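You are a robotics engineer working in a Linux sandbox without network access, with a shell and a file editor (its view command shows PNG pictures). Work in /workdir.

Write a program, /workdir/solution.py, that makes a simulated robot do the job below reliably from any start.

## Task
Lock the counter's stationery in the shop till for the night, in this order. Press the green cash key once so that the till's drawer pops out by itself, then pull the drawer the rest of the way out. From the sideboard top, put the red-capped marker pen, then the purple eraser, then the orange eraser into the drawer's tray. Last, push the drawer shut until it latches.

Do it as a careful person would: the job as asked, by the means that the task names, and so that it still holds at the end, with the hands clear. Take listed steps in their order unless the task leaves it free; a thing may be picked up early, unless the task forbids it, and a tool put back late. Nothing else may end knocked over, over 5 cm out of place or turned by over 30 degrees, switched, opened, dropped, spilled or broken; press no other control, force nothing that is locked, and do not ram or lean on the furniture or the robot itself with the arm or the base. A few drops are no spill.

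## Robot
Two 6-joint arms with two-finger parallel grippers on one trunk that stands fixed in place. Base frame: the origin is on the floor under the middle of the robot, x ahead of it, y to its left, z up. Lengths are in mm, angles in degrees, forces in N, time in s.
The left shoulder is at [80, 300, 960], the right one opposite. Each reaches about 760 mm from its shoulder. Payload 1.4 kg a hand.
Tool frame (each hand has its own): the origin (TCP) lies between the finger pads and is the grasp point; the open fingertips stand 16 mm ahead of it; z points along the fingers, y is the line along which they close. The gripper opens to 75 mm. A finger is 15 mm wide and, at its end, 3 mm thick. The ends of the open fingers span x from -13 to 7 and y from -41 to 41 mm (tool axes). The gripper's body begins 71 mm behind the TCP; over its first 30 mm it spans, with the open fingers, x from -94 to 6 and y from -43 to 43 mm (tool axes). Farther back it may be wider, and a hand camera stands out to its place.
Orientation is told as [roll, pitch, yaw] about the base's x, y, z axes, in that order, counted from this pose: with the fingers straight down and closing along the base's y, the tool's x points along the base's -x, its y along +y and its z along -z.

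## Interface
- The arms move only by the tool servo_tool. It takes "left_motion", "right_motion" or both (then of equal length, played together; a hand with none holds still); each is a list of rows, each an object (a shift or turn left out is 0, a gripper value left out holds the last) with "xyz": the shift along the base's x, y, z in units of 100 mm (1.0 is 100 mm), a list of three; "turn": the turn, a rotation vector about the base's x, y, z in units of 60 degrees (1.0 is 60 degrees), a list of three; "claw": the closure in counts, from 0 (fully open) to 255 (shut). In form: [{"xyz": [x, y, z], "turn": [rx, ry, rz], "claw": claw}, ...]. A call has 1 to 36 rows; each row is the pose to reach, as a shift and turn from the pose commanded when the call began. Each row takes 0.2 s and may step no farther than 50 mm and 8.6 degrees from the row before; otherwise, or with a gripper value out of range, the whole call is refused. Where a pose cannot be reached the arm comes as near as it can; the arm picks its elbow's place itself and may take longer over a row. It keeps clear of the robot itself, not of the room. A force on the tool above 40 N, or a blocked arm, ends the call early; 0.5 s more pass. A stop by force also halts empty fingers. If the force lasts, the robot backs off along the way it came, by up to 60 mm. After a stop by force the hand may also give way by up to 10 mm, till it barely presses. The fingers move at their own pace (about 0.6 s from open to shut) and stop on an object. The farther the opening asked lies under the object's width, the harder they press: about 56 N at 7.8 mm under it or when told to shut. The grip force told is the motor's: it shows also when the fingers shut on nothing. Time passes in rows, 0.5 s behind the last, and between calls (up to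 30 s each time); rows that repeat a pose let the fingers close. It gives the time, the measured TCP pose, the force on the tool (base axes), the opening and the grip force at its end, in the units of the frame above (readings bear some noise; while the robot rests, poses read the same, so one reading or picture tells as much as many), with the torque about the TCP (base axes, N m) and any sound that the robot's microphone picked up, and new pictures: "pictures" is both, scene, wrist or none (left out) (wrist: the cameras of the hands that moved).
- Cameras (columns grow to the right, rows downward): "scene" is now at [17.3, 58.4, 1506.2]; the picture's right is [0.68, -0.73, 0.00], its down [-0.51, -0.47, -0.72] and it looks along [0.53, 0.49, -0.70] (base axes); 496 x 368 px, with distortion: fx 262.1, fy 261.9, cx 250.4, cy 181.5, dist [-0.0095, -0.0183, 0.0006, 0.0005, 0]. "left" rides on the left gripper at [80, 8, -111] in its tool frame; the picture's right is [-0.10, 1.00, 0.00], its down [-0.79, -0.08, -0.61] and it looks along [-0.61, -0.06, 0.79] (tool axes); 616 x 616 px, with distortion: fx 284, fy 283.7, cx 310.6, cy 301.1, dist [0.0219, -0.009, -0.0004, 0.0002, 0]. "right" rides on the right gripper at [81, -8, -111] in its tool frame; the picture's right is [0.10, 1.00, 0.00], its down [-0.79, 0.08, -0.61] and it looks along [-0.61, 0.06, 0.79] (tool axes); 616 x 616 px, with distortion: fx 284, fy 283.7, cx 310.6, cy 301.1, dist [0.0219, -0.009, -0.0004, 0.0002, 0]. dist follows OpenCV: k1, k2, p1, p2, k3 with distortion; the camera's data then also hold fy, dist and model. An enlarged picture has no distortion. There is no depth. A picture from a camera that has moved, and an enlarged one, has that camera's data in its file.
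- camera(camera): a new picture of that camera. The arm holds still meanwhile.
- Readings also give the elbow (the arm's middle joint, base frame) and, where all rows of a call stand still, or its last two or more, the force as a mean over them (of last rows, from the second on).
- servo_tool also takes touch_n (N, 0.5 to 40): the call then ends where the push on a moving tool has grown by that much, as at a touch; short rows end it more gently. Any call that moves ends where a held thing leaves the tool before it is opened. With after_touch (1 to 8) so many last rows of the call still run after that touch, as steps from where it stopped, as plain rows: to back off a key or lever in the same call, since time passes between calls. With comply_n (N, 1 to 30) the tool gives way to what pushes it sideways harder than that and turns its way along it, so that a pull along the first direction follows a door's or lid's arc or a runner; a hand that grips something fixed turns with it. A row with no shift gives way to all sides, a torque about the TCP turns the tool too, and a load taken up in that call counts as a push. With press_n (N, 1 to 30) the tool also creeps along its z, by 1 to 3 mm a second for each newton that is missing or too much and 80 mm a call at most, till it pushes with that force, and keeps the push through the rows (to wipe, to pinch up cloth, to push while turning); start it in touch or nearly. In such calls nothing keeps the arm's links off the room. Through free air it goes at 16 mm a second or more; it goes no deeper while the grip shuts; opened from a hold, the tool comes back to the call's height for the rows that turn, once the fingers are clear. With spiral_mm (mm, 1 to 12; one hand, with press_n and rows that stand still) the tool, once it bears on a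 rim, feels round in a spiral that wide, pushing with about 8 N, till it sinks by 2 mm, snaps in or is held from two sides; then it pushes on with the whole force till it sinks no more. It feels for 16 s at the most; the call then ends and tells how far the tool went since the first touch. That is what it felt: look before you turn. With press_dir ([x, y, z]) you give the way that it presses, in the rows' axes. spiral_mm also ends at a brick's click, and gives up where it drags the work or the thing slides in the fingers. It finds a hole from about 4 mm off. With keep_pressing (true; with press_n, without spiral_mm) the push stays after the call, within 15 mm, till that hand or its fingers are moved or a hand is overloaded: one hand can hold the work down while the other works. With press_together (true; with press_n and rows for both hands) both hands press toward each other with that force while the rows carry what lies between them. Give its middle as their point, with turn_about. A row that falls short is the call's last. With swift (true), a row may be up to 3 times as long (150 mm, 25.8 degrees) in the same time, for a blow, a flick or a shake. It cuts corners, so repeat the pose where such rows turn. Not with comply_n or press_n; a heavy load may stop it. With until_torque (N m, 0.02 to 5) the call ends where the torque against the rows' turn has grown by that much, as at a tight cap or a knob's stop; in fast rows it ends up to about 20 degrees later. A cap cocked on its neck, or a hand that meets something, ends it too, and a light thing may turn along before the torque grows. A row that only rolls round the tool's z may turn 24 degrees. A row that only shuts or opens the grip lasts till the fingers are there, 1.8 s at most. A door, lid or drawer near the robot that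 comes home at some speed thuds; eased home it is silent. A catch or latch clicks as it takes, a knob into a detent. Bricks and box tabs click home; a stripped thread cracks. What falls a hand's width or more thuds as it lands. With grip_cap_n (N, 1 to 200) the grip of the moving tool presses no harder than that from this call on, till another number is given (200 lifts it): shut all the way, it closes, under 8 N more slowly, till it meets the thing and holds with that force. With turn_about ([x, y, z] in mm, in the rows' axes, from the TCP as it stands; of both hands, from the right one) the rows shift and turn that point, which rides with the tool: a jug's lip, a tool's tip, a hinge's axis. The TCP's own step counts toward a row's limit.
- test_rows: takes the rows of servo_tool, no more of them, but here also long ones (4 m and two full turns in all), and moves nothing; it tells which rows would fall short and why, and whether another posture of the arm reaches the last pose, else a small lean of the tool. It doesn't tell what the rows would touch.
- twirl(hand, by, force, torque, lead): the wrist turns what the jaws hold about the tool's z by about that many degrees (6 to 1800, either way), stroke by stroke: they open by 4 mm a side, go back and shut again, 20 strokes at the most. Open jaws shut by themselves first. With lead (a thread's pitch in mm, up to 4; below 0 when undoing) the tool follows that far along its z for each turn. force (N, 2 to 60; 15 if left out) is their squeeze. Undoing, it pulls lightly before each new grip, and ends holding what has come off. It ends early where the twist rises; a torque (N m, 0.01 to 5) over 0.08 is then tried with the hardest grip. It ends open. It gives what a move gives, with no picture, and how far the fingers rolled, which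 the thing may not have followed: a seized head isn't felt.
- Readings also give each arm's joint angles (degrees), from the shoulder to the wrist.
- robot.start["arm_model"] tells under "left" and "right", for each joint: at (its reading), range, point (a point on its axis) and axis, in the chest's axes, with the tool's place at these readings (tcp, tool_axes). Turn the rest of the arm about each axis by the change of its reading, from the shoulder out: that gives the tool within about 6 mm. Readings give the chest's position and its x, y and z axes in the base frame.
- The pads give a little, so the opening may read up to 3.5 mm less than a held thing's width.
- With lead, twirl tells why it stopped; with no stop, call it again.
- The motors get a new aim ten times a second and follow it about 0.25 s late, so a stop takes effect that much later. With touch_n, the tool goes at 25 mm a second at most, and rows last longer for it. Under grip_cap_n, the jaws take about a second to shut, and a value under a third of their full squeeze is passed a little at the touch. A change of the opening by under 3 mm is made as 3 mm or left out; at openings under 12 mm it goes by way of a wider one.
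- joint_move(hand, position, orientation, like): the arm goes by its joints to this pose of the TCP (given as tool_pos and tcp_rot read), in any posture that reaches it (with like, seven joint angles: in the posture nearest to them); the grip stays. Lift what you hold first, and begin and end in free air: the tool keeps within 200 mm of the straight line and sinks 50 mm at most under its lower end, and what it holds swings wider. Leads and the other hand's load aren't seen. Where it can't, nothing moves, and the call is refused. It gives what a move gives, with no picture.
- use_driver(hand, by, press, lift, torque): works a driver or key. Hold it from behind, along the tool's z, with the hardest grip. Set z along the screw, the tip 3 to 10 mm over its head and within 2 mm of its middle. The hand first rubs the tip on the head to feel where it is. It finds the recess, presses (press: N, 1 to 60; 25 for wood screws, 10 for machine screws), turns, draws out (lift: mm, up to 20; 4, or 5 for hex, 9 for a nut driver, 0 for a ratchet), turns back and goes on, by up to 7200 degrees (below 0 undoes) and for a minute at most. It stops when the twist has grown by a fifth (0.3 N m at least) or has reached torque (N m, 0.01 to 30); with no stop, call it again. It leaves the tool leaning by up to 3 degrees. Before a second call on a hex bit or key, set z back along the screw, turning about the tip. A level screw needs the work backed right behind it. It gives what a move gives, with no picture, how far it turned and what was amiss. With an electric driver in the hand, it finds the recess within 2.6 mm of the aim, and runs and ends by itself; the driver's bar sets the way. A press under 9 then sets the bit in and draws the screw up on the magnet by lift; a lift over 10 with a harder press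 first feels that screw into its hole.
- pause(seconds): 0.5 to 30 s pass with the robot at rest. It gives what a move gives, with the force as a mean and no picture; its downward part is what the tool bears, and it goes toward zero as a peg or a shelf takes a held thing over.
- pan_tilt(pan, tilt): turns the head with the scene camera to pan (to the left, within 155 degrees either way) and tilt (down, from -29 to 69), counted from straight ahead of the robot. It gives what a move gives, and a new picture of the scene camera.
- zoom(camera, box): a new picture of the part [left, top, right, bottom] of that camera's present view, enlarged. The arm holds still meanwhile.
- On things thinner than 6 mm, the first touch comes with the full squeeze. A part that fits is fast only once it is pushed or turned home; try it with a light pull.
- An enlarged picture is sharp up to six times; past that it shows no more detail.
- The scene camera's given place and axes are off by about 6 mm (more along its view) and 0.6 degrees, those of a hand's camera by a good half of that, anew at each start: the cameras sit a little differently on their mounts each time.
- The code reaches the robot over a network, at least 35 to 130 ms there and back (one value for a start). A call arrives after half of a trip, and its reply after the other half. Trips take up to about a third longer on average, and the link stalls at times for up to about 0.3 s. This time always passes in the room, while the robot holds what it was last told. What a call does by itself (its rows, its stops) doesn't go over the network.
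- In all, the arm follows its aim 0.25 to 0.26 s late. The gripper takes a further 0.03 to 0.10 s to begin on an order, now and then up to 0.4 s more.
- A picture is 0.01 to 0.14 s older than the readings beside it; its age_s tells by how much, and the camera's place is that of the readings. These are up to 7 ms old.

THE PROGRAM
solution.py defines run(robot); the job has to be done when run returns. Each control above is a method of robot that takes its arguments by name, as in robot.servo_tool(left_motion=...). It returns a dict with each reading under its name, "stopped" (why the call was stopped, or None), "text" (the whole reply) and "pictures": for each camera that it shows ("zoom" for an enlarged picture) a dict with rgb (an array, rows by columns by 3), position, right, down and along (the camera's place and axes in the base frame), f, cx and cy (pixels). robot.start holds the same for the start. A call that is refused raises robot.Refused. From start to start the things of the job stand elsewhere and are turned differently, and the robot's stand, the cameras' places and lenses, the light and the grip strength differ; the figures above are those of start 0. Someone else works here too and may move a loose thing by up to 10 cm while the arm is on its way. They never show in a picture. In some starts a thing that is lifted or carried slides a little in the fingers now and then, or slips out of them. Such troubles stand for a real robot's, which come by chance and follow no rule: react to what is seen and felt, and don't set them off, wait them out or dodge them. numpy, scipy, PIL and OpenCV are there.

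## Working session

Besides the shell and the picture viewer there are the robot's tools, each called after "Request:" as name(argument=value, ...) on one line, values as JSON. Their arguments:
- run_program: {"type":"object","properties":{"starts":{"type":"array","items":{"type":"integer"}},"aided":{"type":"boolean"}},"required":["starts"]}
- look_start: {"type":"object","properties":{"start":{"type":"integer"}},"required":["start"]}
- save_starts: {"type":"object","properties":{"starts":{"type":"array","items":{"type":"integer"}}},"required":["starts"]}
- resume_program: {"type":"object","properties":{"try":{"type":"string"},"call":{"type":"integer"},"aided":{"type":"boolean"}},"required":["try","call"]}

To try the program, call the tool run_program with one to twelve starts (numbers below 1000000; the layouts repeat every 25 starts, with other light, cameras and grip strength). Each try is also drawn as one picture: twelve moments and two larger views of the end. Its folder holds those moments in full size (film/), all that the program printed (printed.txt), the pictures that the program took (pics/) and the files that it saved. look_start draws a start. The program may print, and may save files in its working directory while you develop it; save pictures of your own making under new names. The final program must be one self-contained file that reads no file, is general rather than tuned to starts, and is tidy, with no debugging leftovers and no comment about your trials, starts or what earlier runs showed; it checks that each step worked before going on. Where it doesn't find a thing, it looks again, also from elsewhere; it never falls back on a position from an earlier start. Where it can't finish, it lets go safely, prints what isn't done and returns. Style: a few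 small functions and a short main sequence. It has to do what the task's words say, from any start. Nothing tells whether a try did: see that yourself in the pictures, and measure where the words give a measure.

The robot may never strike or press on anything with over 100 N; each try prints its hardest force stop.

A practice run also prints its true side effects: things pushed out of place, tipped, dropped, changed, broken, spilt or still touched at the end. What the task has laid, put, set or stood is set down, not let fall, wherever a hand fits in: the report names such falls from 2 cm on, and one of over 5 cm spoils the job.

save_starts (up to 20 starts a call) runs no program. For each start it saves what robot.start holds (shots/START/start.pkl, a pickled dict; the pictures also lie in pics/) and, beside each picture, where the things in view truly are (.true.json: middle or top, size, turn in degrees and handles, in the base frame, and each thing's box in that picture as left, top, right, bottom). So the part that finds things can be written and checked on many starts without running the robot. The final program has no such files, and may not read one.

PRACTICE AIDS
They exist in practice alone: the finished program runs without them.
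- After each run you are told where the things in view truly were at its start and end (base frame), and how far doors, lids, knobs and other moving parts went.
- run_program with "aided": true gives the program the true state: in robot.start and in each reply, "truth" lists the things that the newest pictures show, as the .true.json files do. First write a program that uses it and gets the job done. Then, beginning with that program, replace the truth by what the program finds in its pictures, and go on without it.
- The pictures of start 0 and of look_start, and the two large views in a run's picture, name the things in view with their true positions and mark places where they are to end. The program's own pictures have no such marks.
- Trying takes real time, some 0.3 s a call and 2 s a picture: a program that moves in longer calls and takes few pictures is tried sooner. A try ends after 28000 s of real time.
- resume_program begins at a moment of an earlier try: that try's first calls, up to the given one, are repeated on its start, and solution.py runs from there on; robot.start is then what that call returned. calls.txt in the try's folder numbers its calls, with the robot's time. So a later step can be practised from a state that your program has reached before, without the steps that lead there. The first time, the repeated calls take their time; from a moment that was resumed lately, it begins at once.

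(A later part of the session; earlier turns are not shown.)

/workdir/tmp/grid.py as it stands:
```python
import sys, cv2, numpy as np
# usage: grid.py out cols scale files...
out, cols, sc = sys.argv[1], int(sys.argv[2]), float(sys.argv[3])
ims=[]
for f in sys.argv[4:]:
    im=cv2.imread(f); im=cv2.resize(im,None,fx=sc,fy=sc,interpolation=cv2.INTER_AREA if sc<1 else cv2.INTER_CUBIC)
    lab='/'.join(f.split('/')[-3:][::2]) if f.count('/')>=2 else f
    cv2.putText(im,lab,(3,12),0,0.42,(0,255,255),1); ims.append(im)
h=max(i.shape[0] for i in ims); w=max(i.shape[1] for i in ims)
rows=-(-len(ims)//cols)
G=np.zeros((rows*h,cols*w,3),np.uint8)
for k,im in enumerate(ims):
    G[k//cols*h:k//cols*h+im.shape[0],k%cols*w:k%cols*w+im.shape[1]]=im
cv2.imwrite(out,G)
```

Request:
run_program(starts=[200,201,202,203,204,205,206,207,209,210,211,213])

```text
start 200: the program ran to its end; ended at 441 s after 338 calls; force stops 5, the hardest at 40 N; side effects: coin was pushed out of place; picture: runs/010_start200/film.png
truly, at the start (base frame, mm): cash till key middle [666.0, 267.0, 934.0], slid to -0.0 (shut 0.0, open 4.0); till drawer middle [598.0, 357.0, 832.0], slid to 0.0 (shut 0.0, open 150.0); eraser middle [476.0, 540.0, 806.0], turned -100.0 degrees; twenty pence till key middle [508.0, 426.0, 934.0], slid to -0.0 (shut 0.0, open 4.0); fifty pence till key middle [547.0, 386.0, 934.0], slid to -0.0 (shut 0.0, open 4.0); one pound fifty till key middle [587.0, 346.0, 934.0], slid to -0.0 (shut 0.0, open 4.0); clear till key middle [626.0, 307.0, 934.0], slid to -0.0 (shut 0.0, open 4.0); shop till middle [636.0, 396.0, 902.0], turned -45.0 degrees
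truly, at the end (base frame, mm): cash till key middle [666.0, 267.0, 934.0], slid to -0.0 (shut 0.0, open 4.0); till drawer middle [495.0, 255.0, 832.0], slid to 145.0 (shut 0.0, open 150.0); marker pen middle [428.0, 245.0, 825.0], turned 140.0 degrees; till coin tray top [454.0, 214.0, 816.0], turned -45.0 degrees; eraser middle [496.0, 167.0, 822.0], turned -133.0 degrees; eraser middle [522.0, 136.0, 822.0], turned -128.0 degrees; coin middle [349.0, 579.0, 801.0], turned -55.0 degrees; cash box key middle [386.0, 711.0, 836.0], turned to 0.0 degrees (shut 0.0, open 90.0)
truly, parts that move: cash till key slides from 0 (shut) to 4 (open) mm: -0 at the start, -0 to 4 on the way, -0 at the end; till drawer slides from 0 (shut) to 150 (open) mm: 0 at the start, 0 to 150 on the way, 145 at the end; twenty pence till key slides from 0 (shut) to 4 (open) mm: -0 at the start, -0 to -0 on the way, -0 at the end; fifty pence till key slides from 0 (shut) to 4 (open) mm: -0 at the start, -0 to -0 on the way, -0 at the end; one pound fifty till key slides from 0 (shut) to 4 (open) mm: -0 at the start, -0 to -0 on the way, -0 at the end; clear till key slides from 0 (shut) to 4 (open) mm: -0 at the start, -0 to -0 on the way, -0 at the end; cash box key turns from 0 (shut) to 90 (open) degrees: 0 at the start, 0 to 0 on the way, 0 at the end; cash box lid turns from 0 (shut) to 105 (open) degrees: -0 at the start, -0 to -0 on the way, -0 at the end
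Stopped: the orange eraser does not end up in the tray. Not done: fill tray, shut drawer.

start 201: the program ran to its end; ended at 246 s after 206 calls; force stops 0; side effects: none; picture: runs/010_start201/film.png
truly, at the start (base frame, mm): cash till key middle [737.0, 197.0, 934.0], slid to -0.0 (shut 0.0, open 4.0); till drawer middle [669.0, 287.0, 832.0], slid to 0.0 (shut 0.0, open 150.0); marker pen middle [470.0, 463.0, 809.0], turned 137.0 degrees; till coin tray top [627.0, 245.0, 816.0], turned -45.0 degrees; eraser middle [421.0, 371.0, 806.0], turned 174.0 degrees; eraser middle [556.0, 482.0, 806.0], turned -166.0 degrees; twenty pence till key middle [578.0, 355.0, 934.0], slid to -0.0 (shut 0.0, open 4.0); coin middle [368.0, 495.0, 801.0], turned -45.0 degrees; fifty pence till key middle [618.0, 315.0, 934.0], slid to -0.0 (shut 0.0, open 4.0); one pound fifty till key middle [658.0, 276.0, 934.0], slid to -0.0 (shut 0.0, open 4.0); clear till key middle [697.0, 236.0, 934.0], slid to -0.0 (shut 0.0, open 4.0); shop till middle [707.0, 325.0, 902.0], turned -45.0 degrees; cash box lid middle [500.0, 670.0, 876.0], turned to -0.0 degrees (shut 0.0, open 105.0); cash box middle [502.0, 672.0, 826.0], turned -45.0 degrees; top sideboard drawer middle [334.0, 631.0, 630.0], slid to 0.0 (shut 0.0, open 308.0)
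truly, at the end (base frame, mm): cash till key middle [737.0, 197.0, 934.0], slid to -0.0 (shut 0.0, open 4.0); till drawer middle [669.0, 287.0, 832.0], slid to 0.0 (shut 0.0, open 150.0); eraser middle [553.0, 300.0, 822.0], turned 128.0 degrees; eraser middle [684.0, 201.0, 822.0], turned 132.0 degrees; coin middle [368.0, 495.0, 801.0], turned -45.0 degrees; floral cotton square middle [166.0, 855.0, 801.0], its own corners [[-49.0, 859.0, 801.0], [147.0, 656.0, 803.0], [360.0, 848.0, 801.0], [165.0, 1051.0, 803.0]], 100% lying open; cash box key middle [439.0, 607.0, 836.0], turned to 0.0 degrees (shut 0.0, open 90.0)
truly, parts that move: cash till key slides from 0 (shut) to 4 (open) mm: -0 at the start, -0 to 4 on the way, -0 at the end; till drawer slides from 0 (shut) to 150 (open) mm: 0 at the start, 0 to 150 on the way, 0 at the end; twenty pence till key slides from 0 (shut) to 4 (open) mm: -0 at the start, -0 to -0 on the way, -0 at the end; fifty pence till key slides from 0 (shut) to 4 (open) mm: -0 at the start, -0 to -0 on the way, -0 at the end; one pound fifty till key slides from 0 (shut) to 4 (open) mm: -0 at the start, -0 to -0 on the way, -0 at the end; clear till key slides from 0 (shut) to 4 (open) mm: -0 at the start, -0 to -0 on the way, -0 at the end; cash box lid turns from 0 (shut) to 105 (open) degrees: -0 at the start, -0 to -0 on the way, -0 at the end; top sideboard drawer slides from 0 (shut) to 308 (open) mm: 0 at the start, 0 to 0 on the way, 0 at the end

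start 202: the program ran to its end; ended at 242 s after 170 calls; force stops 0; side effects: none; picture: runs/010_start202/film.png
truly, at the start (base frame, mm): cash till key middle [660.0, -282.0, 934.0], slid to -0.0 (shut 0.0, open 4.0); till drawer middle [676.0, -170.0, 832.0], slid to 0.0 (shut 0.0, open 150.0); marker pen middle [624.0, 222.0, 809.0], turned -12.0 degrees; till coin tray top [617.0, -170.0, 816.0], turned -90.0 degrees; eraser middle [565.0, 44.0, 806.0], turned 152.0 degrees; eraser middle [674.0, 34.0, 806.0], turned 160.0 degrees; coin middle [610.0, 190.0, 801.0], turned -90.0 degrees; clear till key middle [660.0, -226.0, 934.0], slid to -0.0 (shut 0.0, open 4.0); one pound fifty till key middle [660.0, -170.0, 934.0], slid to -0.0 (shut 0.0, open 4.0); fifty pence till key middle [660.0, -114.0, 934.0], slid to -0.0 (shut 0.0, open 4.0); cash box key middle [739.0, 219.0, 836.0], turned to 0.0 degrees (shut 0.0, open 90.0); twenty pence till key middle [660.0, -58.0, 934.0], slid to -0.0 (shut 0.0, open 4.0); top sideboard drawer middle [682.0, 310.0, 630.0], slid to 0.0 (shut 0.0, open 308.0); shop till middle [730.0, -170.0, 902.0], turned -90.0 degrees; cash box lid middle [828.0, 220.0, 876.0], turned to -0.0 degrees (shut 0.0, open 105.0); floral cotton square middle [722.0, 587.0, 801.0], its own corners [[572.0, 742.0, 801.0], [568.0, 460.0, 803.0], [854.0, 444.0, 801.0], [860.0, 727.0, 803.0]], 100% lying open
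truly, at the end (base frame, mm): cash till key middle [660.0, -282.0, 934.0], slid to -0.0 (shut 0.0, open 4.0); till drawer middle [526.0, -170.0, 832.0], slid to 150.0 (shut 0.0, open 150.0); marker pen middle [464.0, -131.0, 825.0], turned -86.0 degrees; till coin tray top [467.0, -170.0, 816.0], turned -90.0 degrees; eraser middle [470.0, -243.0, 822.0], turned -87.0 degrees; eraser middle [440.0, -122.0, 827.0], turned 88.0 degrees
truly, parts that move: cash till key slides from 0 (shut) to 4 (open) mm: -0 at the start, -0 to 4 on the way, -0 at the end; till drawer slides from 0 (shut) to 150 (open) mm: 0 at the start, 0 to 150 on the way, 150 at the end; clear till key slides from 0 (shut) to 4 (open) mm: -0 at the start, -0 to -0 on the way, -0 at the end; one pound fifty till key slides from 0 (shut) to 4 (open) mm: -0 at the start, -0 to -0 on the way, -0 at the end; fifty pence till key slides from 0 (shut) to 4 (open) mm: -0 at the start, -0 to -0 on the way, -0 at the end; cash box key turns from 0 (shut) to 90 (open) degrees: 0 at the start, 0 to 0 on the way, 0 at the end; twenty pence till key slides from 0 (shut) to 4 (open) mm: -0 at the start, -0 to -0 on the way, -0 at the end; top sideboard drawer slides from 0 (shut) to 308 (open) mm: 0 at the start, 0 to 0 on the way, 0 at the end
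Stopped: the orange eraser is nowhere to be seen. Not done: fill tray, shut drawer.

start 203: the program ran to its end; ended at 247 s after 192 calls; force stops 0; side effects: none; picture: runs/010_start203/film.png
truly, at the start (base frame, mm): cash till key middle [737.0, 197.0, 934.0], slid to -0.0 (shut 0.0, open 4.0); till drawer middle [669.0, 287.0, 832.0], slid to 0.0 (shut 0.0, open 150.0); marker pen middle [456.0, 401.0, 809.0], turned 27.0 degrees; till coin tray top [627.0, 245.0, 816.0], turned -45.0 degrees; eraser middle [355.0, 423.0, 806.0], turned -48.0 degrees; eraser middle [576.0, 501.0, 806.0], turned 158.0 degrees; twenty pence till key middle [578.0, 355.0, 934.0], slid to -0.0 (shut 0.0, open 4.0); coin middle [368.0, 495.0, 801.0], turned -45.0 degrees; fifty pence till key middle [618.0, 315.0, 934.0], slid to -0.0 (shut 0.0, open 4.0); one pound fifty till key middle [658.0, 276.0, 934.0], slid to -0.0 (shut 0.0, open 4.0); clear till key middle [697.0, 236.0, 934.0], slid to -0.0 (shut 0.0, open 4.0); shop till middle [707.0, 325.0, 902.0], turned -45.0 degrees; cash box lid middle [500.0, 670.0, 876.0], turned to -0.0 degrees (shut 0.0, open 105.0); cash box middle [502.0, 672.0, 826.0], turned -45.0 degrees; top sideboard drawer middle [334.0, 631.0, 630.0], slid to 0.0 (shut 0.0, open 308.0)
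truly, at the end (base frame, mm): cash till key middle [737.0, 197.0, 934.0], slid to -0.0 (shut 0.0, open 4.0); till drawer middle [669.0, 287.0, 832.0], slid to -0.0 (shut 0.0, open 150.0); till coin tray top [627.0, 245.0, 816.0], turned -45.0 degrees; eraser middle [550.0, 310.0, 822.0], turned 55.0 degrees; eraser middle [700.0, 183.0, 822.0], turned 136.0 degrees; coin middle [368.0, 495.0, 801.0], turned -45.0 degrees; cash box key middle [439.0, 607.0, 836.0], turned to 0.0 degrees (shut 0.0, open 90.0); floral cotton square middle [166.0, 855.0, 801.0], its own corners [[-49.0, 859.0, 801.0], [147.0, 656.0, 803.0], [360.0, 848.0, 801.0], [165.0, 1051.0, 803.0]], 100% lying open
truly, parts that move: cash till key slides from 0 (shut) to 4 (open) mm: -0 at the start, -0 to 2.8 on the way, -0 at the end; till drawer slides from 0 (shut) to 150 (open) mm: 0 at the start, 0 to 150 on the way, -0 at the end; twenty pence till key slides from 0 (shut) to 4 (open) mm: -0 at the start, -0 to -0 on the way, -0 at the end; fifty pence till key slides from 0 (shut) to 4 (open) mm: -0 at the start, -0 to -0 on the way, -0 at the end; one pound fifty till key slides from 0 (shut) to 4 (open) mm: -0 at the start, -0 to -0 on the way, -0 at the end; clear till key slides from 0 (shut) to 4 (open) mm: -0 at the start, -0 to -0 on the way, -0 at the end; cash box lid turns from 0 (shut) to 105 (open) degrees: -0 at the start, -0 to -0 on the way, -0 at the end; top sideboard drawer slides from 0 (shut) to 308 (open) mm: 0 at the start, 0 to 0 on the way, 0 at the end

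start 204: the program ran to its end; ended at 14 s after 11 calls; force stops 0; side effects: none; picture: runs/010_start204/film.png
truly, at the start (base frame, mm): cash till key middle [660.0, -182.0, 934.0], slid to -0.0 (shut 0.0, open 4.0); till drawer middle [676.0, -70.0, 832.0], slid to 0.0 (shut 0.0, open 150.0); marker pen middle [563.0, 326.0, 809.0], turned -86.0 degrees; till coin tray top [617.0, -70.0, 816.0], turned -90.0 degrees; eraser middle [675.0, 212.0, 806.0], turned -41.0 degrees; eraser middle [696.0, 283.0, 806.0], turned 48.0 degrees; coin middle [610.0, 290.0, 801.0], turned -90.0 degrees; clear till key middle [660.0, -126.0, 934.0], slid to -0.0 (shut 0.0, open 4.0); bag of carded red buttons middle [570.0, -575.0, 765.0], turned -86.0 degrees; one pound fifty till key middle [660.0, -70.0, 934.0], slid to -0.0 (shut 0.0, open 4.0); twenty pence till key middle [660.0, 42.0, 934.0], slid to -0.0 (shut 0.0, open 4.0); fifty pence till key middle [660.0, -14.0, 934.0], slid to -0.0 (shut 0.0, open 4.0); top sideboard drawer middle [682.0, 410.0, 630.0], slid to 0.0 (shut 0.0, open 308.0); cash box lid middle [828.0, 320.0, 876.0], turned to -0.0 degrees (shut 0.0, open 105.0); shop till middle [730.0, -70.0, 902.0], turned -90.0 degrees; cash box middle [830.0, 320.0, 826.0], turned -90.0 degrees
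truly, at the end (base frame, mm): cash till key middle [660.0, -182.0, 934.0], slid to -0.0 (shut 0.0, open 4.0); till drawer middle [676.0, -70.0, 832.0], slid to 0.0 (shut 0.0, open 150.0); marker pen middle [563.0, 326.0, 809.0], turned -86.0 degrees; eraser middle [675.0, 212.0, 806.0], turned -41.0 degrees; eraser middle [696.0, 283.0, 806.0], turned 48.0 degrees
truly, parts that move: cash till key slides from 0 (shut) to 4 (open) mm: -0 at the start, -0 to -0 on the way, -0 at the end; till drawer slides from 0 (shut) to 150 (open) mm: 0 at the start, 0 to 0 on the way, 0 at the end; clear till key slides from 0 (shut) to 4 (open) mm: -0 at the start, -0 to -0 on the way, -0 at the end; one pound fifty till key slides from 0 (shut) to 4 (open) mm: -0 at the start, -0 to -0 on the way, -0 at the end; twenty pence till key slides from 0 (shut) to 4 (open) mm: -0 at the start, -0 to -0 on the way, -0 at the end; fifty pence till key slides from 0 (shut) to 4 (open) mm: -0 at the start, -0 to -0 on the way, -0 at the end; top sideboard drawer slides from 0 (shut) to 308 (open) mm: 0 at the start, 0 to 0 on the way, 0 at the end; cash box lid turns from 0 (shut) to 105 (open) degrees: -0 at the start, -0 to -0 on the way, -0 at the end
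Stopped: the drawer cannot be made out. Not done: find till, press key, pull drawer, fill tray, shut drawer.

start 205: the program ran to its end; ended at 14 s after 11 calls; force stops 0; side effects: none; picture: runs/010_start205/film.png
truly, at the start (base frame, mm): cash till key middle [710.0, -232.0, 934.0], slid to -0.0 (shut 0.0, open 4.0); till drawer middle [726.0, -120.0, 832.0], slid to 0.0 (shut 0.0, open 150.0); marker pen middle [687.0, 274.0, 810.0], turned 37.0 degrees; till coin tray top [667.0, -120.0, 816.0], turned -90.0 degrees; eraser middle [629.0, 85.0, 806.0], turned 164.0 degrees; eraser middle [734.0, 160.0, 806.0], turned 3.0 degrees; clear till key middle [710.0, -176.0, 934.0], slid to -0.0 (shut 0.0, open 4.0); one pound fifty till key middle [710.0, -120.0, 934.0], slid to -0.0 (shut 0.0, open 4.0); fifty pence till key middle [710.0, -64.0, 934.0], slid to -0.0 (shut 0.0, open 4.0); bag of carded red buttons middle [620.0, -625.0, 765.0], turned -86.0 degrees; top sideboard drawer middle [732.0, 360.0, 630.0], slid to 0.0 (shut 0.0, open 308.0); twenty pence till key middle [710.0, -8.0, 934.0], slid to -0.0 (shut 0.0, open 4.0)
truly, at the end (base frame, mm): cash till key middle [710.0, -232.0, 934.0], slid to -0.0 (shut 0.0, open 4.0); till drawer middle [726.0, -120.0, 832.0], slid to 0.0 (shut 0.0, open 150.0); marker pen middle [687.0, 274.0, 810.0], turned 37.0 degrees; eraser middle [629.0, 85.0, 806.0], turned 164.0 degrees; eraser middle [734.0, 160.0, 806.0], turned 3.0 degrees
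truly, parts that move: cash till key slides from 0 (shut) to 4 (open) mm: -0 at the start, -0 to -0 on the way, -0 at the end; till drawer slides from 0 (shut) to 150 (open) mm: 0 at the start, 0 to 0 on the way, 0 at the end; clear till key slides from 0 (shut) to 4 (open) mm: -0 at the start, -0 to -0 on the way, -0 at the end; one pound fifty till key slides from 0 (shut) to 4 (open) mm: -0 at the start, -0 to -0 on the way, -0 at the end; fifty pence till key slides from 0 (shut) to 4 (open) mm: -0 at the start, -0 to -0 on the way, -0 at the end; top sideboard drawer slides from 0 (shut) to 308 (open) mm: 0 at the start, 0 to 0 on the way, 0 at the end; twenty pence till key slides from 0 (shut) to 4 (open) mm: -0 at the start, -0 to -0 on the way, -0 at the end
Stopped: the drawer cannot be made out. Not done: find till, press key, pull drawer, fill tray, shut drawer.

start 206: the program ran to its end; ended at 625 s after 432 calls; force stops 3, the hardest at 40 N; side effects: none; picture: runs/010_start206/film.png
truly, at the start (base frame, mm): cash till key middle [737.0, 126.0, 934.0], slid to -0.0 (shut 0.0, open 4.0); till drawer middle [669.0, 216.0, 832.0], slid to 0.0 (shut 0.0, open 150.0); marker pen middle [415.0, 443.0, 809.0], turned 134.0 degrees; eraser middle [456.0, 305.0, 806.0], turned -74.0 degrees; coin middle [368.0, 424.0, 801.0], turned -45.0 degrees; twenty pence till key middle [578.0, 284.0, 934.0], slid to -0.0 (shut 0.0, open 4.0); fifty pence till key middle [618.0, 245.0, 934.0], slid to -0.0 (shut 0.0, open 4.0); one pound fifty till key middle [658.0, 205.0, 934.0], slid to -0.0 (shut 0.0, open 4.0); cash box lid middle [500.0, 599.0, 876.0], turned to -0.0 degrees (shut 0.0, open 105.0); cash box middle [502.0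, 601.0, 826.0], turned -45.0 degrees; clear till key middle [697.0, 165.0, 934.0], slid to -0.0 (shut 0.0, open 4.0); shop till middle [707.0, 255.0, 902.0], turned -45.0 degrees; top sideboard drawer middle [334.0, 560.0, 630.0], slid to 0.0 (shut 0.0, open 308.0); shop till plug middle [670.0, 600.0, 1000.0], turned -45.0 degrees; shop till cord middle [781.0, 456.0, 818.0]
truly, at the end (base frame, mm): cash till key middle [737.0, 126.0, 934.0], slid to -0.0 (shut 0.0, open 4.0); till drawer middle [563.0, 110.0, 832.0], slid to 150.0 (shut 0.0, open 150.0); marker pen middle [496.0, 96.0, 825.0], turned 130.0 degrees; till coin tray top [521.0, 69.0, 816.0], turned -45.0 degrees; eraser middle [580.0, 6.0, 822.0], turned -48.0 degrees; eraser middle [449.0, 116.0, 833.0], turned -135.0 degrees; floral cotton square middle [166.0, 785.0, 801.0], its own corners [[-49.0, 788.0, 801.0], [147.0, 585.0, 803.0], [360.0, 777.0, 801.0], [165.0, 980.0, 803.0]], 100% lying open; coin middle [368.0, 424.0, 801.0], turned -45.0 degrees; cash box key middle [439.0, 536.0, 836.0], turned to 0.0 degrees (shut 0.0, open 90.0)
truly, parts that move: cash till key slides from 0 (shut) to 4 (open) mm: -0 at the start, -0 to 4 on the way, -0 at the end; till drawer slides from 0 (shut) to 150 (open) mm: 0 at the start, 0 to 150 on the way, 150 at the end; twenty pence till key slides from 0 (shut) to 4 (open) mm: -0 at the start, -0 to -0 on the way, -0 at the end; fifty pence till key slides from 0 (shut) to 4 (open) mm: -0 at the start, -0 to -0 on the way, -0 at the end; one pound fifty till key slides from 0 (shut) to 4 (open) mm: -0 at the start, -0 to -0 on the way, -0 at the end; cash box lid turns from 0 (shut) to 105 (open) degrees: -0 at the start, -0 to -0 on the way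, -0 at the end; clear till key slides from 0 (shut) to 4 (open) mm: -0 at the start, -0 to -0 on the way, -0 at the end; top sideboard drawer slides from 0 (shut) to 308 (open) mm: 0 at the start, 0 to 0 on the way, 0 at the end
Stopped: the orange eraser does not end up in the tray. Not done: fill tray, shut drawer.

start 207: the program ran to its end; ended at 224 s after 169 calls; force stops 0; side effects: none; picture: runs/010_start207/film.png
truly, at the start (base frame, mm): cash till key middle [610.0, -232.0, 934.0], slid to -0.0 (shut 0.0, open 4.0); till drawer middle [626.0, -120.0, 832.0], slid to 0.0 (shut 0.0, open 150.0); marker pen middle [520.0, 256.0, 810.0], turned 124.0 degrees; eraser middle [659.0, 170.0, 806.0], turned -109.0 degrees; eraser middle [630.0, 72.0, 806.0], turned -176.0 degrees; coin middle [560.0, 240.0, 801.0], turned -90.0 degrees; clear till key middle [610.0, -176.0, 934.0], slid to -0.0 (shut 0.0, open 4.0); one pound fifty till key middle [610.0, -120.0, 934.0], slid to -0.0 (shut 0.0, open 4.0); fifty pence till key middle [610.0, -64.0, 934.0], slid to -0.0 (shut 0.0, open 4.0); top sideboard drawer middle [632.0, 360.0, 630.0], slid to 0.0 (shut 0.0, open 308.0); bag of carded red buttons middle [520.0, -625.0, 765.0], turned -86.0 degrees; twenty pence till key middle [610.0, -8.0, 934.0], slid to -0.0 (shut 0.0, open 4.0); shop till middle [680.0, -120.0, 902.0], turned -90.0 degrees; cash box lid middle [778.0, 270.0, 876.0], turned to -0.0 degrees (shut 0.0, open 105.0); cash box middle [780.0, 270.0, 826.0], turned -90.0 degrees; floral cotton square middle [672.0, 637.0, 801.0], its own corners [[522.0, 792.0, 801.0], [518.0, 510.0, 803.0], [804.0, 494.0, 801.0], [810.0, 777.0, 803.0]], 100% lying open
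truly, at the end (base frame, mm): cash till key middle [610.0, -232.0, 934.0], slid to -0.0 (shut 0.0, open 4.0); till drawer middle [479.0, -120.0, 832.0], slid to 146.7 (shut 0.0, open 150.0); marker pen middle [426.0, -73.0, 826.0], turned 90.0 degrees; till coin tray top [420.0, -120.0, 816.0], turned -90.0 degrees; eraser middle [426.0, -179.0, 822.0], turned -90.0 degrees; eraser middle [630.0, 72.0, 806.0], turned -176.0 degrees
truly, parts that move: cash till key slides from 0 (shut) to 4 (open) mm: -0 at the start, -0 to 4 on the way, -0 at the end; till drawer slides from 0 (shut) to 150 (open) mm: 0 at the start, 0 to 150 on the way, 146.7 at the end; clear till key slides from 0 (shut) to 4 (open) mm: -0 at the start, -0 to -0 on the way, -0 at the end; one pound fifty till key slides from 0 (shut) to 4 (open) mm: -0 at the start, -0 to -0 on the way, -0 at the end; fifty pence till key slides from 0 (shut) to 4 (open) mm: -0 at the start, -0 to -0 on the way, -0 at the end; top sideboard drawer slides from 0 (shut) to 308 (open) mm: 0 at the start, 0 to 0 on the way, 0 at the end; twenty pence till key slides from 0 (shut) to 4 (open) mm: -0 at the start, -0 to -0 on the way, -0 at the end; cash box lid turns from 0 (shut) to 105 (open) degrees: -0 at the start, -0 to -0 on the way, -0 at the end
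Stopped: the marker pen is nowhere to be seen. Not done: fill tray, shut drawer.

start 209: the program ran to its end; ended at 238 s after 183 calls; force stops 0; side effects: none; picture: runs/010_start209/film.png
truly, at the start (base frame, mm): cash till key middle [660.0, -282.0, 934.0], slid to -0.0 (shut 0.0, open 4.0); till drawer middle [676.0, -170.0, 832.0], slid to 0.0 (shut 0.0, open 150.0); marker pen middle [597.0, 139.0, 809.0], turned 167.0 degrees; eraser middle [698.0, 137.0, 806.0], turned 108.0 degrees; eraser middle [635.0, 68.0, 806.0], turned 123.0 degrees; coin middle [610.0, 190.0, 801.0], turned -90.0 degrees; clear till key middle [660.0, -226.0, 934.0], slid to -0.0 (shut 0.0, open 4.0); one pound fifty till key middle [660.0, -170.0, 934.0], slid to -0.0 (shut 0.0, open 4.0); fifty pence till key middle [660.0, -114.0, 934.0], slid to -0.0 (shut 0.0, open 4.0); cash box key middle [739.0, 219.0, 836.0], turned to 0.0 degrees (shut 0.0, open 90.0); twenty pence till key middle [660.0, -58.0, 934.0], slid to -0.0 (shut 0.0, open 4.0); top sideboard drawer middle [682.0, 310.0, 630.0], slid to 0.0 (shut 0.0, open 308.0); shop till middle [730.0, -170.0, 902.0], turned -90.0 degrees; bag of carded red buttons middle [570.0, -675.0, 765.0], turned -86.0 degrees; cash box lid middle [828.0, 220.0, 876.0], turned to -0.0 degrees (shut 0.0, open 105.0); floral cotton square middle [722.0, 587.0, 801.0], its own corners [[572.0, 742.0, 801.0], [568.0, 460.0, 803.0], [854.0, 444.0, 801.0], [860.0, 727.0, 803.0]], 100% lying open
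truly, at the end (base frame, mm): cash till key middle [660.0, -282.0, 934.0], slid to -0.0 (shut 0.0, open 4.0); till drawer middle [676.0, -170.0, 832.0], slid to -0.0 (shut 0.0, open 150.0); till coin tray top [617.0, -170.0, 816.0], turned -90.0 degrees; eraser middle [623.0, -233.0, 822.0], turned 79.0 degrees
truly, parts that move: cash till key slides from 0 (shut) to 4 (open) mm: -0 at the start, -0 to 3.9 on the way, -0 at the end; till drawer slides from 0 (shut) to 150 (open) mm: 0 at the start, 0 to 150 on the way, -0 at the end; clear till key slides from 0 (shut) to 4 (open) mm: -0 at the start, -0 to -0 on the way, -0 at the end; one pound fifty till key slides from 0 (shut) to 4 (open) mm: -0 at the start, -0 to -0 on the way, -0 at the end; fifty pence till key slides from 0 (shut) to 4 (open) mm: -0 at the start, -0 to -0 on the way, -0 at the end; cash box key turns from 0 (shut) to 90 (open) degrees: 0 at the start, 0 to 0 on the way, 0 at the end; twenty pence till key slides from 0 (shut) to 4 (open) mm: -0 at the start, -0 to -0 on the way, -0 at the end; top sideboard drawer slides from 0 (shut) to 308 (open) mm: 0 at the start, 0 to 0 on the way, 0 at the end

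start 210: the program ran to its end; ended at 254 s after 201 calls; force stops 0; side effects: none; picture: runs/010_start210/film.png
truly, at the start (base frame, mm): cash till key middle [666.0, 197.0, 934.0], slid to -0.0 (shut 0.0, open 4.0); till drawer middle [598.0, 287.0, 832.0], slid to 0.0 (shut 0.0, open 150.0); marker pen middle [316.0, 438.0, 809.0], turned -51.0 degrees; eraser middle [369.0, 537.0, 806.0], turned -89.0 degrees; eraser middle [433.0, 466.0, 806.0], turned 57.0 degrees; coin middle [297.0, 495.0, 801.0], turned -45.0 degrees; fifty pence till key middle [547.0, 315.0, 934.0], slid to -0.0 (shut 0.0, open 4.0); one pound fifty till key middle [587.0, 276.0, 934.0], slid to -0.0 (shut 0.0, open 4.0); clear till key middle [626.0, 236.0, 934.0], slid to -0.0 (shut 0.0, open 4.0); shop till middle [636.0, 325.0, 902.0], turned -45.0 degrees; cash box lid middle [430.0, 670.0, 876.0], turned to -0.0 degrees (shut 0.0, open 105.0); cash box middle [431.0, 672.0, 826.0], turned -45.0 degrees; top sideboard drawer middle [263.0, 631.0, 630.0], slid to 0.0 (shut 0.0, open 308.0)
truly, at the end (base frame, mm): cash till key middle [666.0, 197.0, 934.0], slid to -0.0 (shut 0.0, open 4.0); till drawer middle [598.0, 287.0, 832.0], slid to -0.0 (shut 0.0, open 150.0); marker pen middle [529.0, 272.0, 825.0], turned -42.0 degrees; eraser middle [603.0, 197.0, 822.0], turned 139.0 degrees; eraser middle [621.0, 184.0, 833.0], turned -54.0 degrees; coin middle [297.0, 495.0, 801.0], turned -45.0 degrees; cash box key middle [368.0, 607.0, 836.0], turned to 0.0 degrees (shut 0.0, open 90.0); floral cotton square middle [95.0, 855.0, 801.0], its own corners [[-120.0, 859.0, 801.0], [76.0, 656.0, 803.0], [290.0, 848.0, 801.0], [94.0, 1051.0, 803.0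]], 100% lying open; cash box lid middle [430.0, 670.0, 876.0], turned to -0.0 degrees (shut 0.0, open 105.0)
truly, parts that move: cash till key slides from 0 (shut) to 4 (open) mm: -0 at the start, -0 to 4 on the way, -0 at the end; till drawer slides from 0 (shut) to 150 (open) mm: 0 at the start, 0 to 150 on the way, -0 at the end; fifty pence till key slides from 0 (shut) to 4 (open) mm: -0 at the start, -0 to -0 on the way, -0 at the end; one pound fifty till key slides from 0 (shut) to 4 (open) mm: -0 at the start, -0 to -0 on the way, -0 at the end; clear till key slides from 0 (shut) to 4 (open) mm: -0 at the start, -0 to -0 on the way, -0 at the end; cash box lid turns from 0 (shut) to 105 (open) degrees: -0 at the start, -0 to -0 on the way, -0 at the end; top sideboard drawer slides from 0 (shut) to 308 (open) mm: 0 at the start, 0 to 0 on the way, 0 at the end; cash box key turns from 0 (shut) to 90 (open) degrees: 0 at the start, 0 to 0 on the way, 0 at the end

start 211: the program ran to its end; ended at 281 s after 219 calls; force stops 0; side effects: none; picture: runs/010_start211/film.png
truly, at the start (base frame, mm): cash till key middle [737.0, 126.0, 934.0], slid to -0.0 (shut 0.0, open 4.0); till drawer middle [669.0, 216.0, 832.0], slid to 0.0 (shut 0.0, open 150.0); marker pen middle [389.0, 397.0, 809.0], turned 62.0 degrees; eraser middle [465.0, 369.0, 806.0], turned -76.0 degrees; eraser middle [504.0, 436.0, 806.0], turned -58.0 degrees; coin middle [368.0, 424.0, 801.0], turned -45.0 degrees; twenty pence till key middle [578.0, 284.0, 934.0], slid to -0.0 (shut 0.0, open 4.0); fifty pence till key middle [618.0, 245.0, 934.0], slid to -0.0 (shut 0.0, open 4.0); one pound fifty till key middle [658.0, 205.0, 934.0], slid to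 -0.0 (shut 0.0, open 4.0); cash box lid middle [500.0, 599.0, 876.0], turned to -0.0 degrees (shut 0.0, open 105.0); cash box middle [502.0, 601.0, 826.0], turned -45.0 degrees; clear till key middle [697.0, 165.0, 934.0], slid to -0.0 (shut 0.0, open 4.0); shop till middle [707.0, 255.0, 902.0], turned -45.0 degrees; top sideboard drawer middle [334.0, 560.0, 630.0], slid to 0.0 (shut 0.0, open 308.0); shop till plug middle [670.0, 600.0, 1000.0], turned -45.0 degrees
truly, at the end (base frame, mm): cash till key middle [737.0, 126.0, 934.0], slid to -0.0 (shut 0.0, open 4.0); till drawer middle [669.0, 216.0, 832.0], slid to -0.0 (shut 0.0, open 150.0); marker pen middle [593.0, 208.0, 825.0], turned -37.0 degrees; eraser middle [669.0, 124.0, 822.0], turned -44.0 degrees; eraser middle [595.0, 187.0, 833.0], turned -133.0 degrees; floral cotton square middle [166.0, 785.0, 801.0], its own corners [[-49.0, 788.0, 801.0], [147.0, 585.0, 803.0], [360.0, 777.0, 801.0], [165.0, 980.0, 803.0]], 100% lying open; coin middle [368.0, 424.0, 801.0], turned -45.0 degrees; cash box key middle [439.0, 536.0, 836.0], turned to 0.0 degrees (shut 0.0, open 90.0)
truly, parts that move: cash till key slides from 0 (shut) to 4 (open) mm: -0 at the start, -0 to 4 on the way, -0 at the end; till drawer slides from 0 (shut) to 150 (open) mm: 0 at the start, 0 to 150 on the way, -0 at the end; twenty pence till key slides from 0 (shut) to 4 (open) mm: -0 at the start, -0 to -0 on the way, -0 at the end; fifty pence till key slides from 0 (shut) to 4 (open) mm: -0 at the start, -0 to -0 on the way, -0 at the end; one pound fifty till key slides from 0 (shut) to 4 (open) mm: -0 at the start, -0 to -0 on the way, -0 at the end; cash box lid turns from 0 (shut) to 105 (open) degrees: -0 at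 the start, -0 to -0 on the way, -0 at the end; clear till key slides from 0 (shut) to 4 (open) mm: -0 at the start, -0 to -0 on the way, -0 at the end; top sideboard drawer slides from 0 (shut) to 308 (open) mm: 0 at the start, 0 to 0 on the way, 0 at the end

start 213: the program ran to its end; ended at 249 s after 177 calls; force stops 0; side effects: none; picture: runs/010_start213/film.png
truly, at the start (base frame, mm): cash till key middle [610.0, -332.0, 934.0], slid to -0.0 (shut 0.0, open 4.0); till drawer middle [626.0, -220.0, 832.0], slid to 0.0 (shut 0.0, open 150.0); marker pen middle [538.0, 153.0, 809.0], turned -109.0 degrees; eraser middle [530.0, 32.0, 806.0], turned 62.0 degrees; eraser middle [587.0, -1.0, 806.0], turned -108.0 degrees; coin middle [560.0, 140.0, 801.0], turned -90.0 degrees; bag of carded red buttons middle [520.0, -725.0, 765.0], turned -86.0 degrees; bag of carded blue buttons middle [455.0, -825.0, 765.0], turned -95.0 degrees; top sideboard drawer middle [632.0, 260.0, 630.0], slid to 0.0 (shut 0.0, open 308.0); floral cotton square middle [672.0, 537.0, 801.0], its own corners [[522.0, 692.0, 801.0], [518.0, 410.0, 803.0], [804.0, 394.0, 801.0], [810.0, 677.0, 803.0]], 100% lying open; cash box lid middle [778.0, 170.0, 876.0], turned to -0.0 degrees (shut 0.0, open 105.0); cash box middle [780.0, 170.0, 826.0], turned -90.0 degrees; bag of carded green buttons middle [442.0, -965.0, 765.0], turned -76.0 degrees
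truly, at the end (base frame, mm): cash till key middle [610.0, -332.0, 934.0], slid to -0.0 (shut 0.0, open 4.0); till drawer middle [476.0, -220.0, 832.0], slid to 150.0 (shut 0.0, open 150.0); marker pen middle [428.0, -196.0, 824.0], turned 88.0 degrees; till coin tray top [417.0, -220.0, 816.0], turned -90.0 degrees; eraser middle [412.0, -293.0, 822.0], turned 1.0 degrees; eraser middle [410.0, -297.0, 833.0], turned -90.0 degrees
truly, parts that move: cash till key slides from 0 (shut) to 4 (open) mm: -0 at the start, -0 to 4 on the way, -0 at the end; till drawer slides from 0 (shut) to 150 (open) mm: 0 at the start, 0 to 150 on the way, 150 at the end; top sideboard drawer slides from 0 (shut) to 308 (open) mm: 0 at the start, 0 to 0 on the way, 0 at the end; cash box lid turns from 0 (shut) to 105 (open) degrees: -0 at the start, -0 to -0 on the way, -0 at the end; clear till key slides from 0 (shut) to 4 (open) mm: -0 at the start, -0 to -0 on the way, -0 at the end; one pound fifty till key slides from 0 (shut) to 4 (open) mm: -0 at the start, -0 to -0 on the way, -0 at the end; fifty pence till key slides from 0 (shut) to 4 (open) mm: -0 at the start, -0 to -0 on the way, -0 at the end; twenty pence till key slides from 0 (shut) to 4 (open) mm: -0 at the start, -0 to -0 on the way, -0 at the end
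Stopped: the purple eraser is nowhere to be seen. Not done: fill tray, shut drawer.
```

```bash
cd /workdir; python3 tmp/summ.py runs/010_* | cut -c1-230
```

```text
010_start200 D-3 440s key c0.7 e(4,22,-6)s0.9 | c0.7 e(-0,-2,-5)s0.9 pr0T D98 PULL w16 D146
 mar l c51.3 h69>-49 t40>38 det54.4 e(-13,5,-4)s0.9 <<86s stopped in row 1 (left hand): the force on the tool passed i>> t7 w61 D146 d(137,388)z9 s0.7
 mar l c64.2 h-63>-45 t0>0 det52.0 e(-12,6,-4)s0.9 t1 w19 L-8 D146 d(135,204)z9 s0.9
 mar l c5.9 h62>-45 t48>48 e(-9,8,-6)s0.9 t2 w19 L2 D145 d(9,12)z25 s0.9
 pur l c24.4 h72>45 t24>24 det29.5 e(-11,5,-6)s0.9 t7 w21 L-0 D143 d(5,-2)z22 s0.9
 ora l c69.5 h5>51 t1>34 det70.6 <<219s stopped in row 2 (left hand): the force on the tool passed i>> e(-10,3,-0)s1.0 t72 w0 D143 d(257,366)z6 s0.9
 ora l c69.5 h5>50 t1>33 det71.7 <<240s stopped in row 2 (left hand): the force on the tool passed i>> e(-10,3,-1)s1.0 t73 w0 D143 d(257,367)z6 s0.9
 ora l c67.6 h6>45 t1>13 det70.7 e(-11,4,-1)s0.9 t72 w0 D143 d(257,443)z6 s0.9
 ora l c67.8 h12>45 t24>24 det70.7 <<279s stopped in row 2 (left hand): the force on the tool passed i>> e(-6,4,-4)s1.0 t68 w0 D143 d(254,442)z6 s0.9
 ora l c68.3 h1>-35 t1>20 det68.4 e(-10,4,-1)s1.0 t54 w0 D143 d(266,368)z6 s0.9
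 ora l c67.9 h0>-14 t1>24 det65.8 e(-9,4,-0)s1.0 t34 w0 D143 d(264,381)z6 s0.9
 ora l c67.5 h-5>1 t1>21 e(-9,4,-1)s0.9 t23 w0 D143 d(268,395)z6 s0.9
 ora l c68.2 h-1>-36 t1>19 e(-9,4,-1)s1.0 t29 w0 D143 d(274,376)z6 s0.9
 ora l c68.6 h3>51 t1>27 e(-9,5,-0)s1.0 t29 w0 D143 d(274,374)z6 s0.9
 ora l c68.3 h-1>-14 t1>23 e(-10,4,1)s1.0 <<394s stopped in row 1 (left hand): the force on the tool passed i>> t30 w38 D143 d(271,389)z6 s0.9
 ora l c66.9 h14>47 t24>22 e(-6,5,-2)s0.9 t8 w21 L-4 D141 d(1,2)z22 s0.8
Stopped: the orange eraser does not end up in the tray. Not done: fill tray, shut drawer.
010_start201 D-4 246s key c1.1 e(21,8,12)s0.9 | c1.2 e(2,1,11)s0.9 pr0T D97 PULL w16 D143
 mar l c0.2 h-43>-44 t14>13 e(-10,6,1)s0.9 t-0 w16 L-0 D143 d(10,1)z25 s0.9
 pur l c2.5 h-9>-46 t24>12 e(-4,0,0)s0.9 t1 w21 L-2 D143 d(13,7)z22 s0.8
 ora l c6.2 h15>-62 t47>28 det2.8 e(-2,8,8)s0.9 t-3 w21 L1 D143 d(202,227)z6 s0.9
 ora l c0.7 h-1>-45 t31>34 e(-4,8,3)s0.9 t2 w21 L3 D143 d(15,5)z22 s0.8
 PUSH 6T D-4
010_start202 D1 242s key c0.7 e(-11,-8,10)s0.9 | c0.6 e(-1,1,9)s0.9 pr-1T D105 PULL w16 D154
 mar l c1.0 h-14>-90 t41>42 e(2,-9,4)s0.9 t0 w16 L6 D154 d(-1,-2)z25 s0.9
 pur r c2.1 h-20>90 t49>45 e(9,5,2)s0.6 t4 w21 L-5 D154 d(4,0)z22 s1.0
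 ora l c6.6 h-19>-88 t47>46 det5.7 e(-1,-10,6)s0.9 t2 w21 L20 <<203s left hand out of reach, approached as far as the arm can: ro>> D154 LOOK LOOK LOOK LOOK
Stopped: the orange eraser is nowhere to be seen. Not done: fill tray, shut drawer.
010_start203 D1 247s key c1.2 e(6,-11,16)s1.0 | c1.2 e(-1,2,17)s1.0 pr1T D105 PULL w16 D153
 mar l c0.6 h29>-44 t23>22 e(2,9,5)s0.9 t1 w16 L-0 D149 d(9,4)z25 s0.9
 pur l c1.0 h-48>52 t22>23 e(-2,10,-10)s0.7 t11 w21 L9 D149 d(-1,-0)z22 s0.6
 ora l c16.7 h-38>-133 t28>-8 det11.3 NONE40 D149 d(305,236)z6 s0.9
 ora l c13.4 h-39>-47 t28>37 NONE85 t25 w0 D149 d(257,323)z6 s0.9
 ora l c5.2 h-10>-44 t47>46 e(6,6,4)s0.7 t2 w21 L5 D148 d(14,7)z22 s0.9
 PUSH 13T D1
010_start204 11sStopped: the drawer cannot be made out. Not done: find till, press key, pull drawer, fill tray, shut drawer.
010_start205 11sStopped: the drawer cannot be made out. Not done: find till, press key, pull drawer, fill tray, shut drawer.
010_start206 D-3 624s key c1.3 e(1,-9,8)s0.8 pr4T D100 PULL w16 D148
 mar l c0.2 h-46>-44 t14>14 e(-7,13,1)s0.9 t-1 w16 L-0 D148 d(2,-2)z25 s0.9
 pur l c1.0 h-72>-44 t45>44 e(-4,2,-6)s0.5 t7 w21 tr!0.17 L8 D148 d(1,-6)z22 s0.9
 ora l c6.6 h8>-128 t47>13 det1.3 e(-0,3,2)s0.9 t2 w21 L0 D148 d(164,164)z6 s0.9
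 ora l c5.6 h-51>-130 t37>13 e(-3,4,-4)s0.6 t5 w21 L1 <<232s left hand out of reach, approached as far as the arm can: ro>> D148 LOOK LOOK LOOK d(93,156)z7 s0.6
 ora l c5.1 h-10>-134 t27>-5 NONE85 D148 LOOK LOOK LOOK d(87,167)z6 s0.6
 ora l c5.9 h-14>-118 t39>9 NONE85 t-0 w0 D148 LOOK LOOK LOOK d(88,167)z8 s0.6
 ora l c5.6 h-15>-130 t37>13 NONE85 t-1 w0 D148 LOOK LOOK LOOK d(92,153)z5 s0.6
 ora l c5.3 h-14>-134 t17>-18 NONE85 t-1 w0 D148 LOOK LOOK LOOK d(87,166)z7 s0.6
 ora l c4.5 h78>40 t14>9 NONE85 t-1 w0 D148 LOOK LOOK LOOK d(97,181)z6 s0.6
 ora l c5.5 h-10>-118 t24>-5 NONE85 t-0 w0 D148 LOOK LOOK LOOK d(89,169)z7 s0.6
 ora l c5.2 h-14>-134 t28>-4 NONE85 <<478s stopped in row 1 (left hand): the force on the tool passed i>> t-3 w0 D148 LOOK LOOK LOOK d(87,158)z5 s0.6
 ora l c5.7 h-1>-117 t24>-4 NONE85 t1 w0 D148 LOOK LOOK LOOK d(89,164)z8 s0.6
 ora l c5.6 h-11>-131 t37>13 NONE85 <<546s stopped in row 1 (left hand): the force on the tool passed i>> t-2 w0 D148 LOOK LOOK LOOK d(94,155)z8 s0.6
 ora l c5.5 h-12>-118 t24>-5 NONE85 t-3 w0 D148 LOOK LOOK LOOK d(88,164)z6 s0.6
 ora l c5.6 h-12>-131 t37>13 NONE85 <<617s stopped in row 1 (left hand): the force on the tool passed i>> t0 w4 D148
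Stopped: the orange eraser does not end up in the tray. Not done: fill tray, shut drawer.
010_start207 D1 224s key c0.5 e(8,10,-4)s0.9 | c0.5 e(1,-1,-4)s0.9 pr-2T D104 PULL w16 D152
 mar l c0.4 h-56>-89 t24>25 e(5,-13,-6)s0.9 t2 w16 L3 D150 d(5,4)z25 s0.9
 pur l c7.8 h-17>-130 t47>20 det3.7 e(11,-10,-3)s0.7 t-2 w61 L4 D150 d(114,261)z6 s0.9
 pur l c1.0 h-35>-89 t42>45 e(10,-13,-5)s0.6 t-2 w21 L3 D53 LOOK LOOK LOOK LOOK
Stopped: the marker pen is nowhere to be seen. Not done: fill tray, shut drawer.
010_start209 D4 238s key c0.7 e(-10,5,-2)s0.9 | c0.7 e(-1,-0,-2)s0.9 pr5T D109 PULL w16 D158
 mar l c0.8 h-14>-90 t44>45 e(-1,-17,4)s0.9 t-1 w15 L2 D155 d(-0,7)z25 s0.9
 pur l c8.5 h15>-53 t50>39 det7.9 e(1,-17,2)s0.9 t2 w61 L26 <<147s left hand out of reach, approached as far as the arm can: ro>> D158 d(30,-3)z22 s1.0
 ora l c3.7 h-55>-94 t40>51 e(-4,-10,8)s0.8 t-4 w21 L1 D158 d(-2,-2)z22 s0.9
 PUSH 4T D4
010_start210 D0 254s key c0.7 e(6,6,-4)s0.9 pr-2T D103 PULL w16 D150
 mar l c0.2 h-52>-45 t6>5 e(-7,-11,-1)s0.6 t1 w16 L-2 D150 d(-0,2)z25 s0.9
 pur l c1.2 h90>-44 t45>44 e(-14,-1,0)s0.8 t1 w21 L-5 D150 d(2,10)z22 s0.9
 ora l c6.4 h55>-43 t36>5 det0.1 e(-8,2,-4)s0.9 t4 w21 L-0 D150 d(207,300)z6 s0.9
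 ora l c4.1 h45>-56 t45>26 e(-3,3,-5)s0.8 t3 w21 L-0 D150 LOOK d(-6,19)z20 s0.9
 PUSH 9T D0
010_start211 D-2 281s key c1.2 e(2,-4,5)s1.0 pr1T D101 PULL w16 D148
 mar l c0.2 h62>-45 t11>10 NONE40 D148 d(159,250)z9 s0.9
 mar l c0.3 h58>-45 t11>10 e(-4,-0,8)s0.9 t-8 w16 L22 D148 d(-2,4)z25 s0.8
 pur l c0.7 h-75>-45 t32>35 e(7,-1,-5)s0.5 t4 w21 L6 D147 d(2,3)z22 s0.9
 ora l c7.9 h36>-80 t47>22 det3.3 e(-5,4,4)s0.9 t-1 w61 L-3 D147 d(153,291)z6 s0.9
 ora l c5.7 h30>45 t4>36 e(-4,5,4)s1.0 t-3 w21 L-0 D147 LOOK d(17,7)z20 s0.6
 PUSH -6T D-2
010_start213 D0 249s key c0.5 e(3,-8,8)s1.0 pr-2T D103 PULL w16 D151
 mar l c1.0 h65>-90 t44>44 e(-1,4,-0)s0.9 t2 w16 L2 D151 d(5,-1)z25 s0.9
 pur r c2.2 h56>0 t24>24 e(-0,11,4)s0.9 t2 w21 L-0 D147 d(2,-1)z22 s0.8
 ora r c5.9 h-21>-1 t53>26 det5.5 e(2,3,5)s0.8 t1 w61 L9 D52 LOOK PULL w4 <<216s right hand out of reach, approached as far as the arm can: r>> D151 d(0,-9)z22 s0.7 LOOK LOOK LOOK LOOK
Stopped: the purple eraser is nowhere to be seen. Not done: fill tray, shut drawer.
```

```bash
cd /workdir; f(){ ls runs/010_start$1/pics/*zoom.png | sed -n "$2p"; }; python3 tmp/grid.py tmp/g.png 3 1 $(f 200 5) $(f 204 2) $(f 205 2) $(ls runs/010_start207/pics/*zoom.png | tail -2 | head -1) $(f 213 12) $(ls runs/010_start202/pics/*zoom.png | tail -2 | head -1) $(f 206 14) $(f 206 15) $(f 203 11)
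```

```text
(no output)
```

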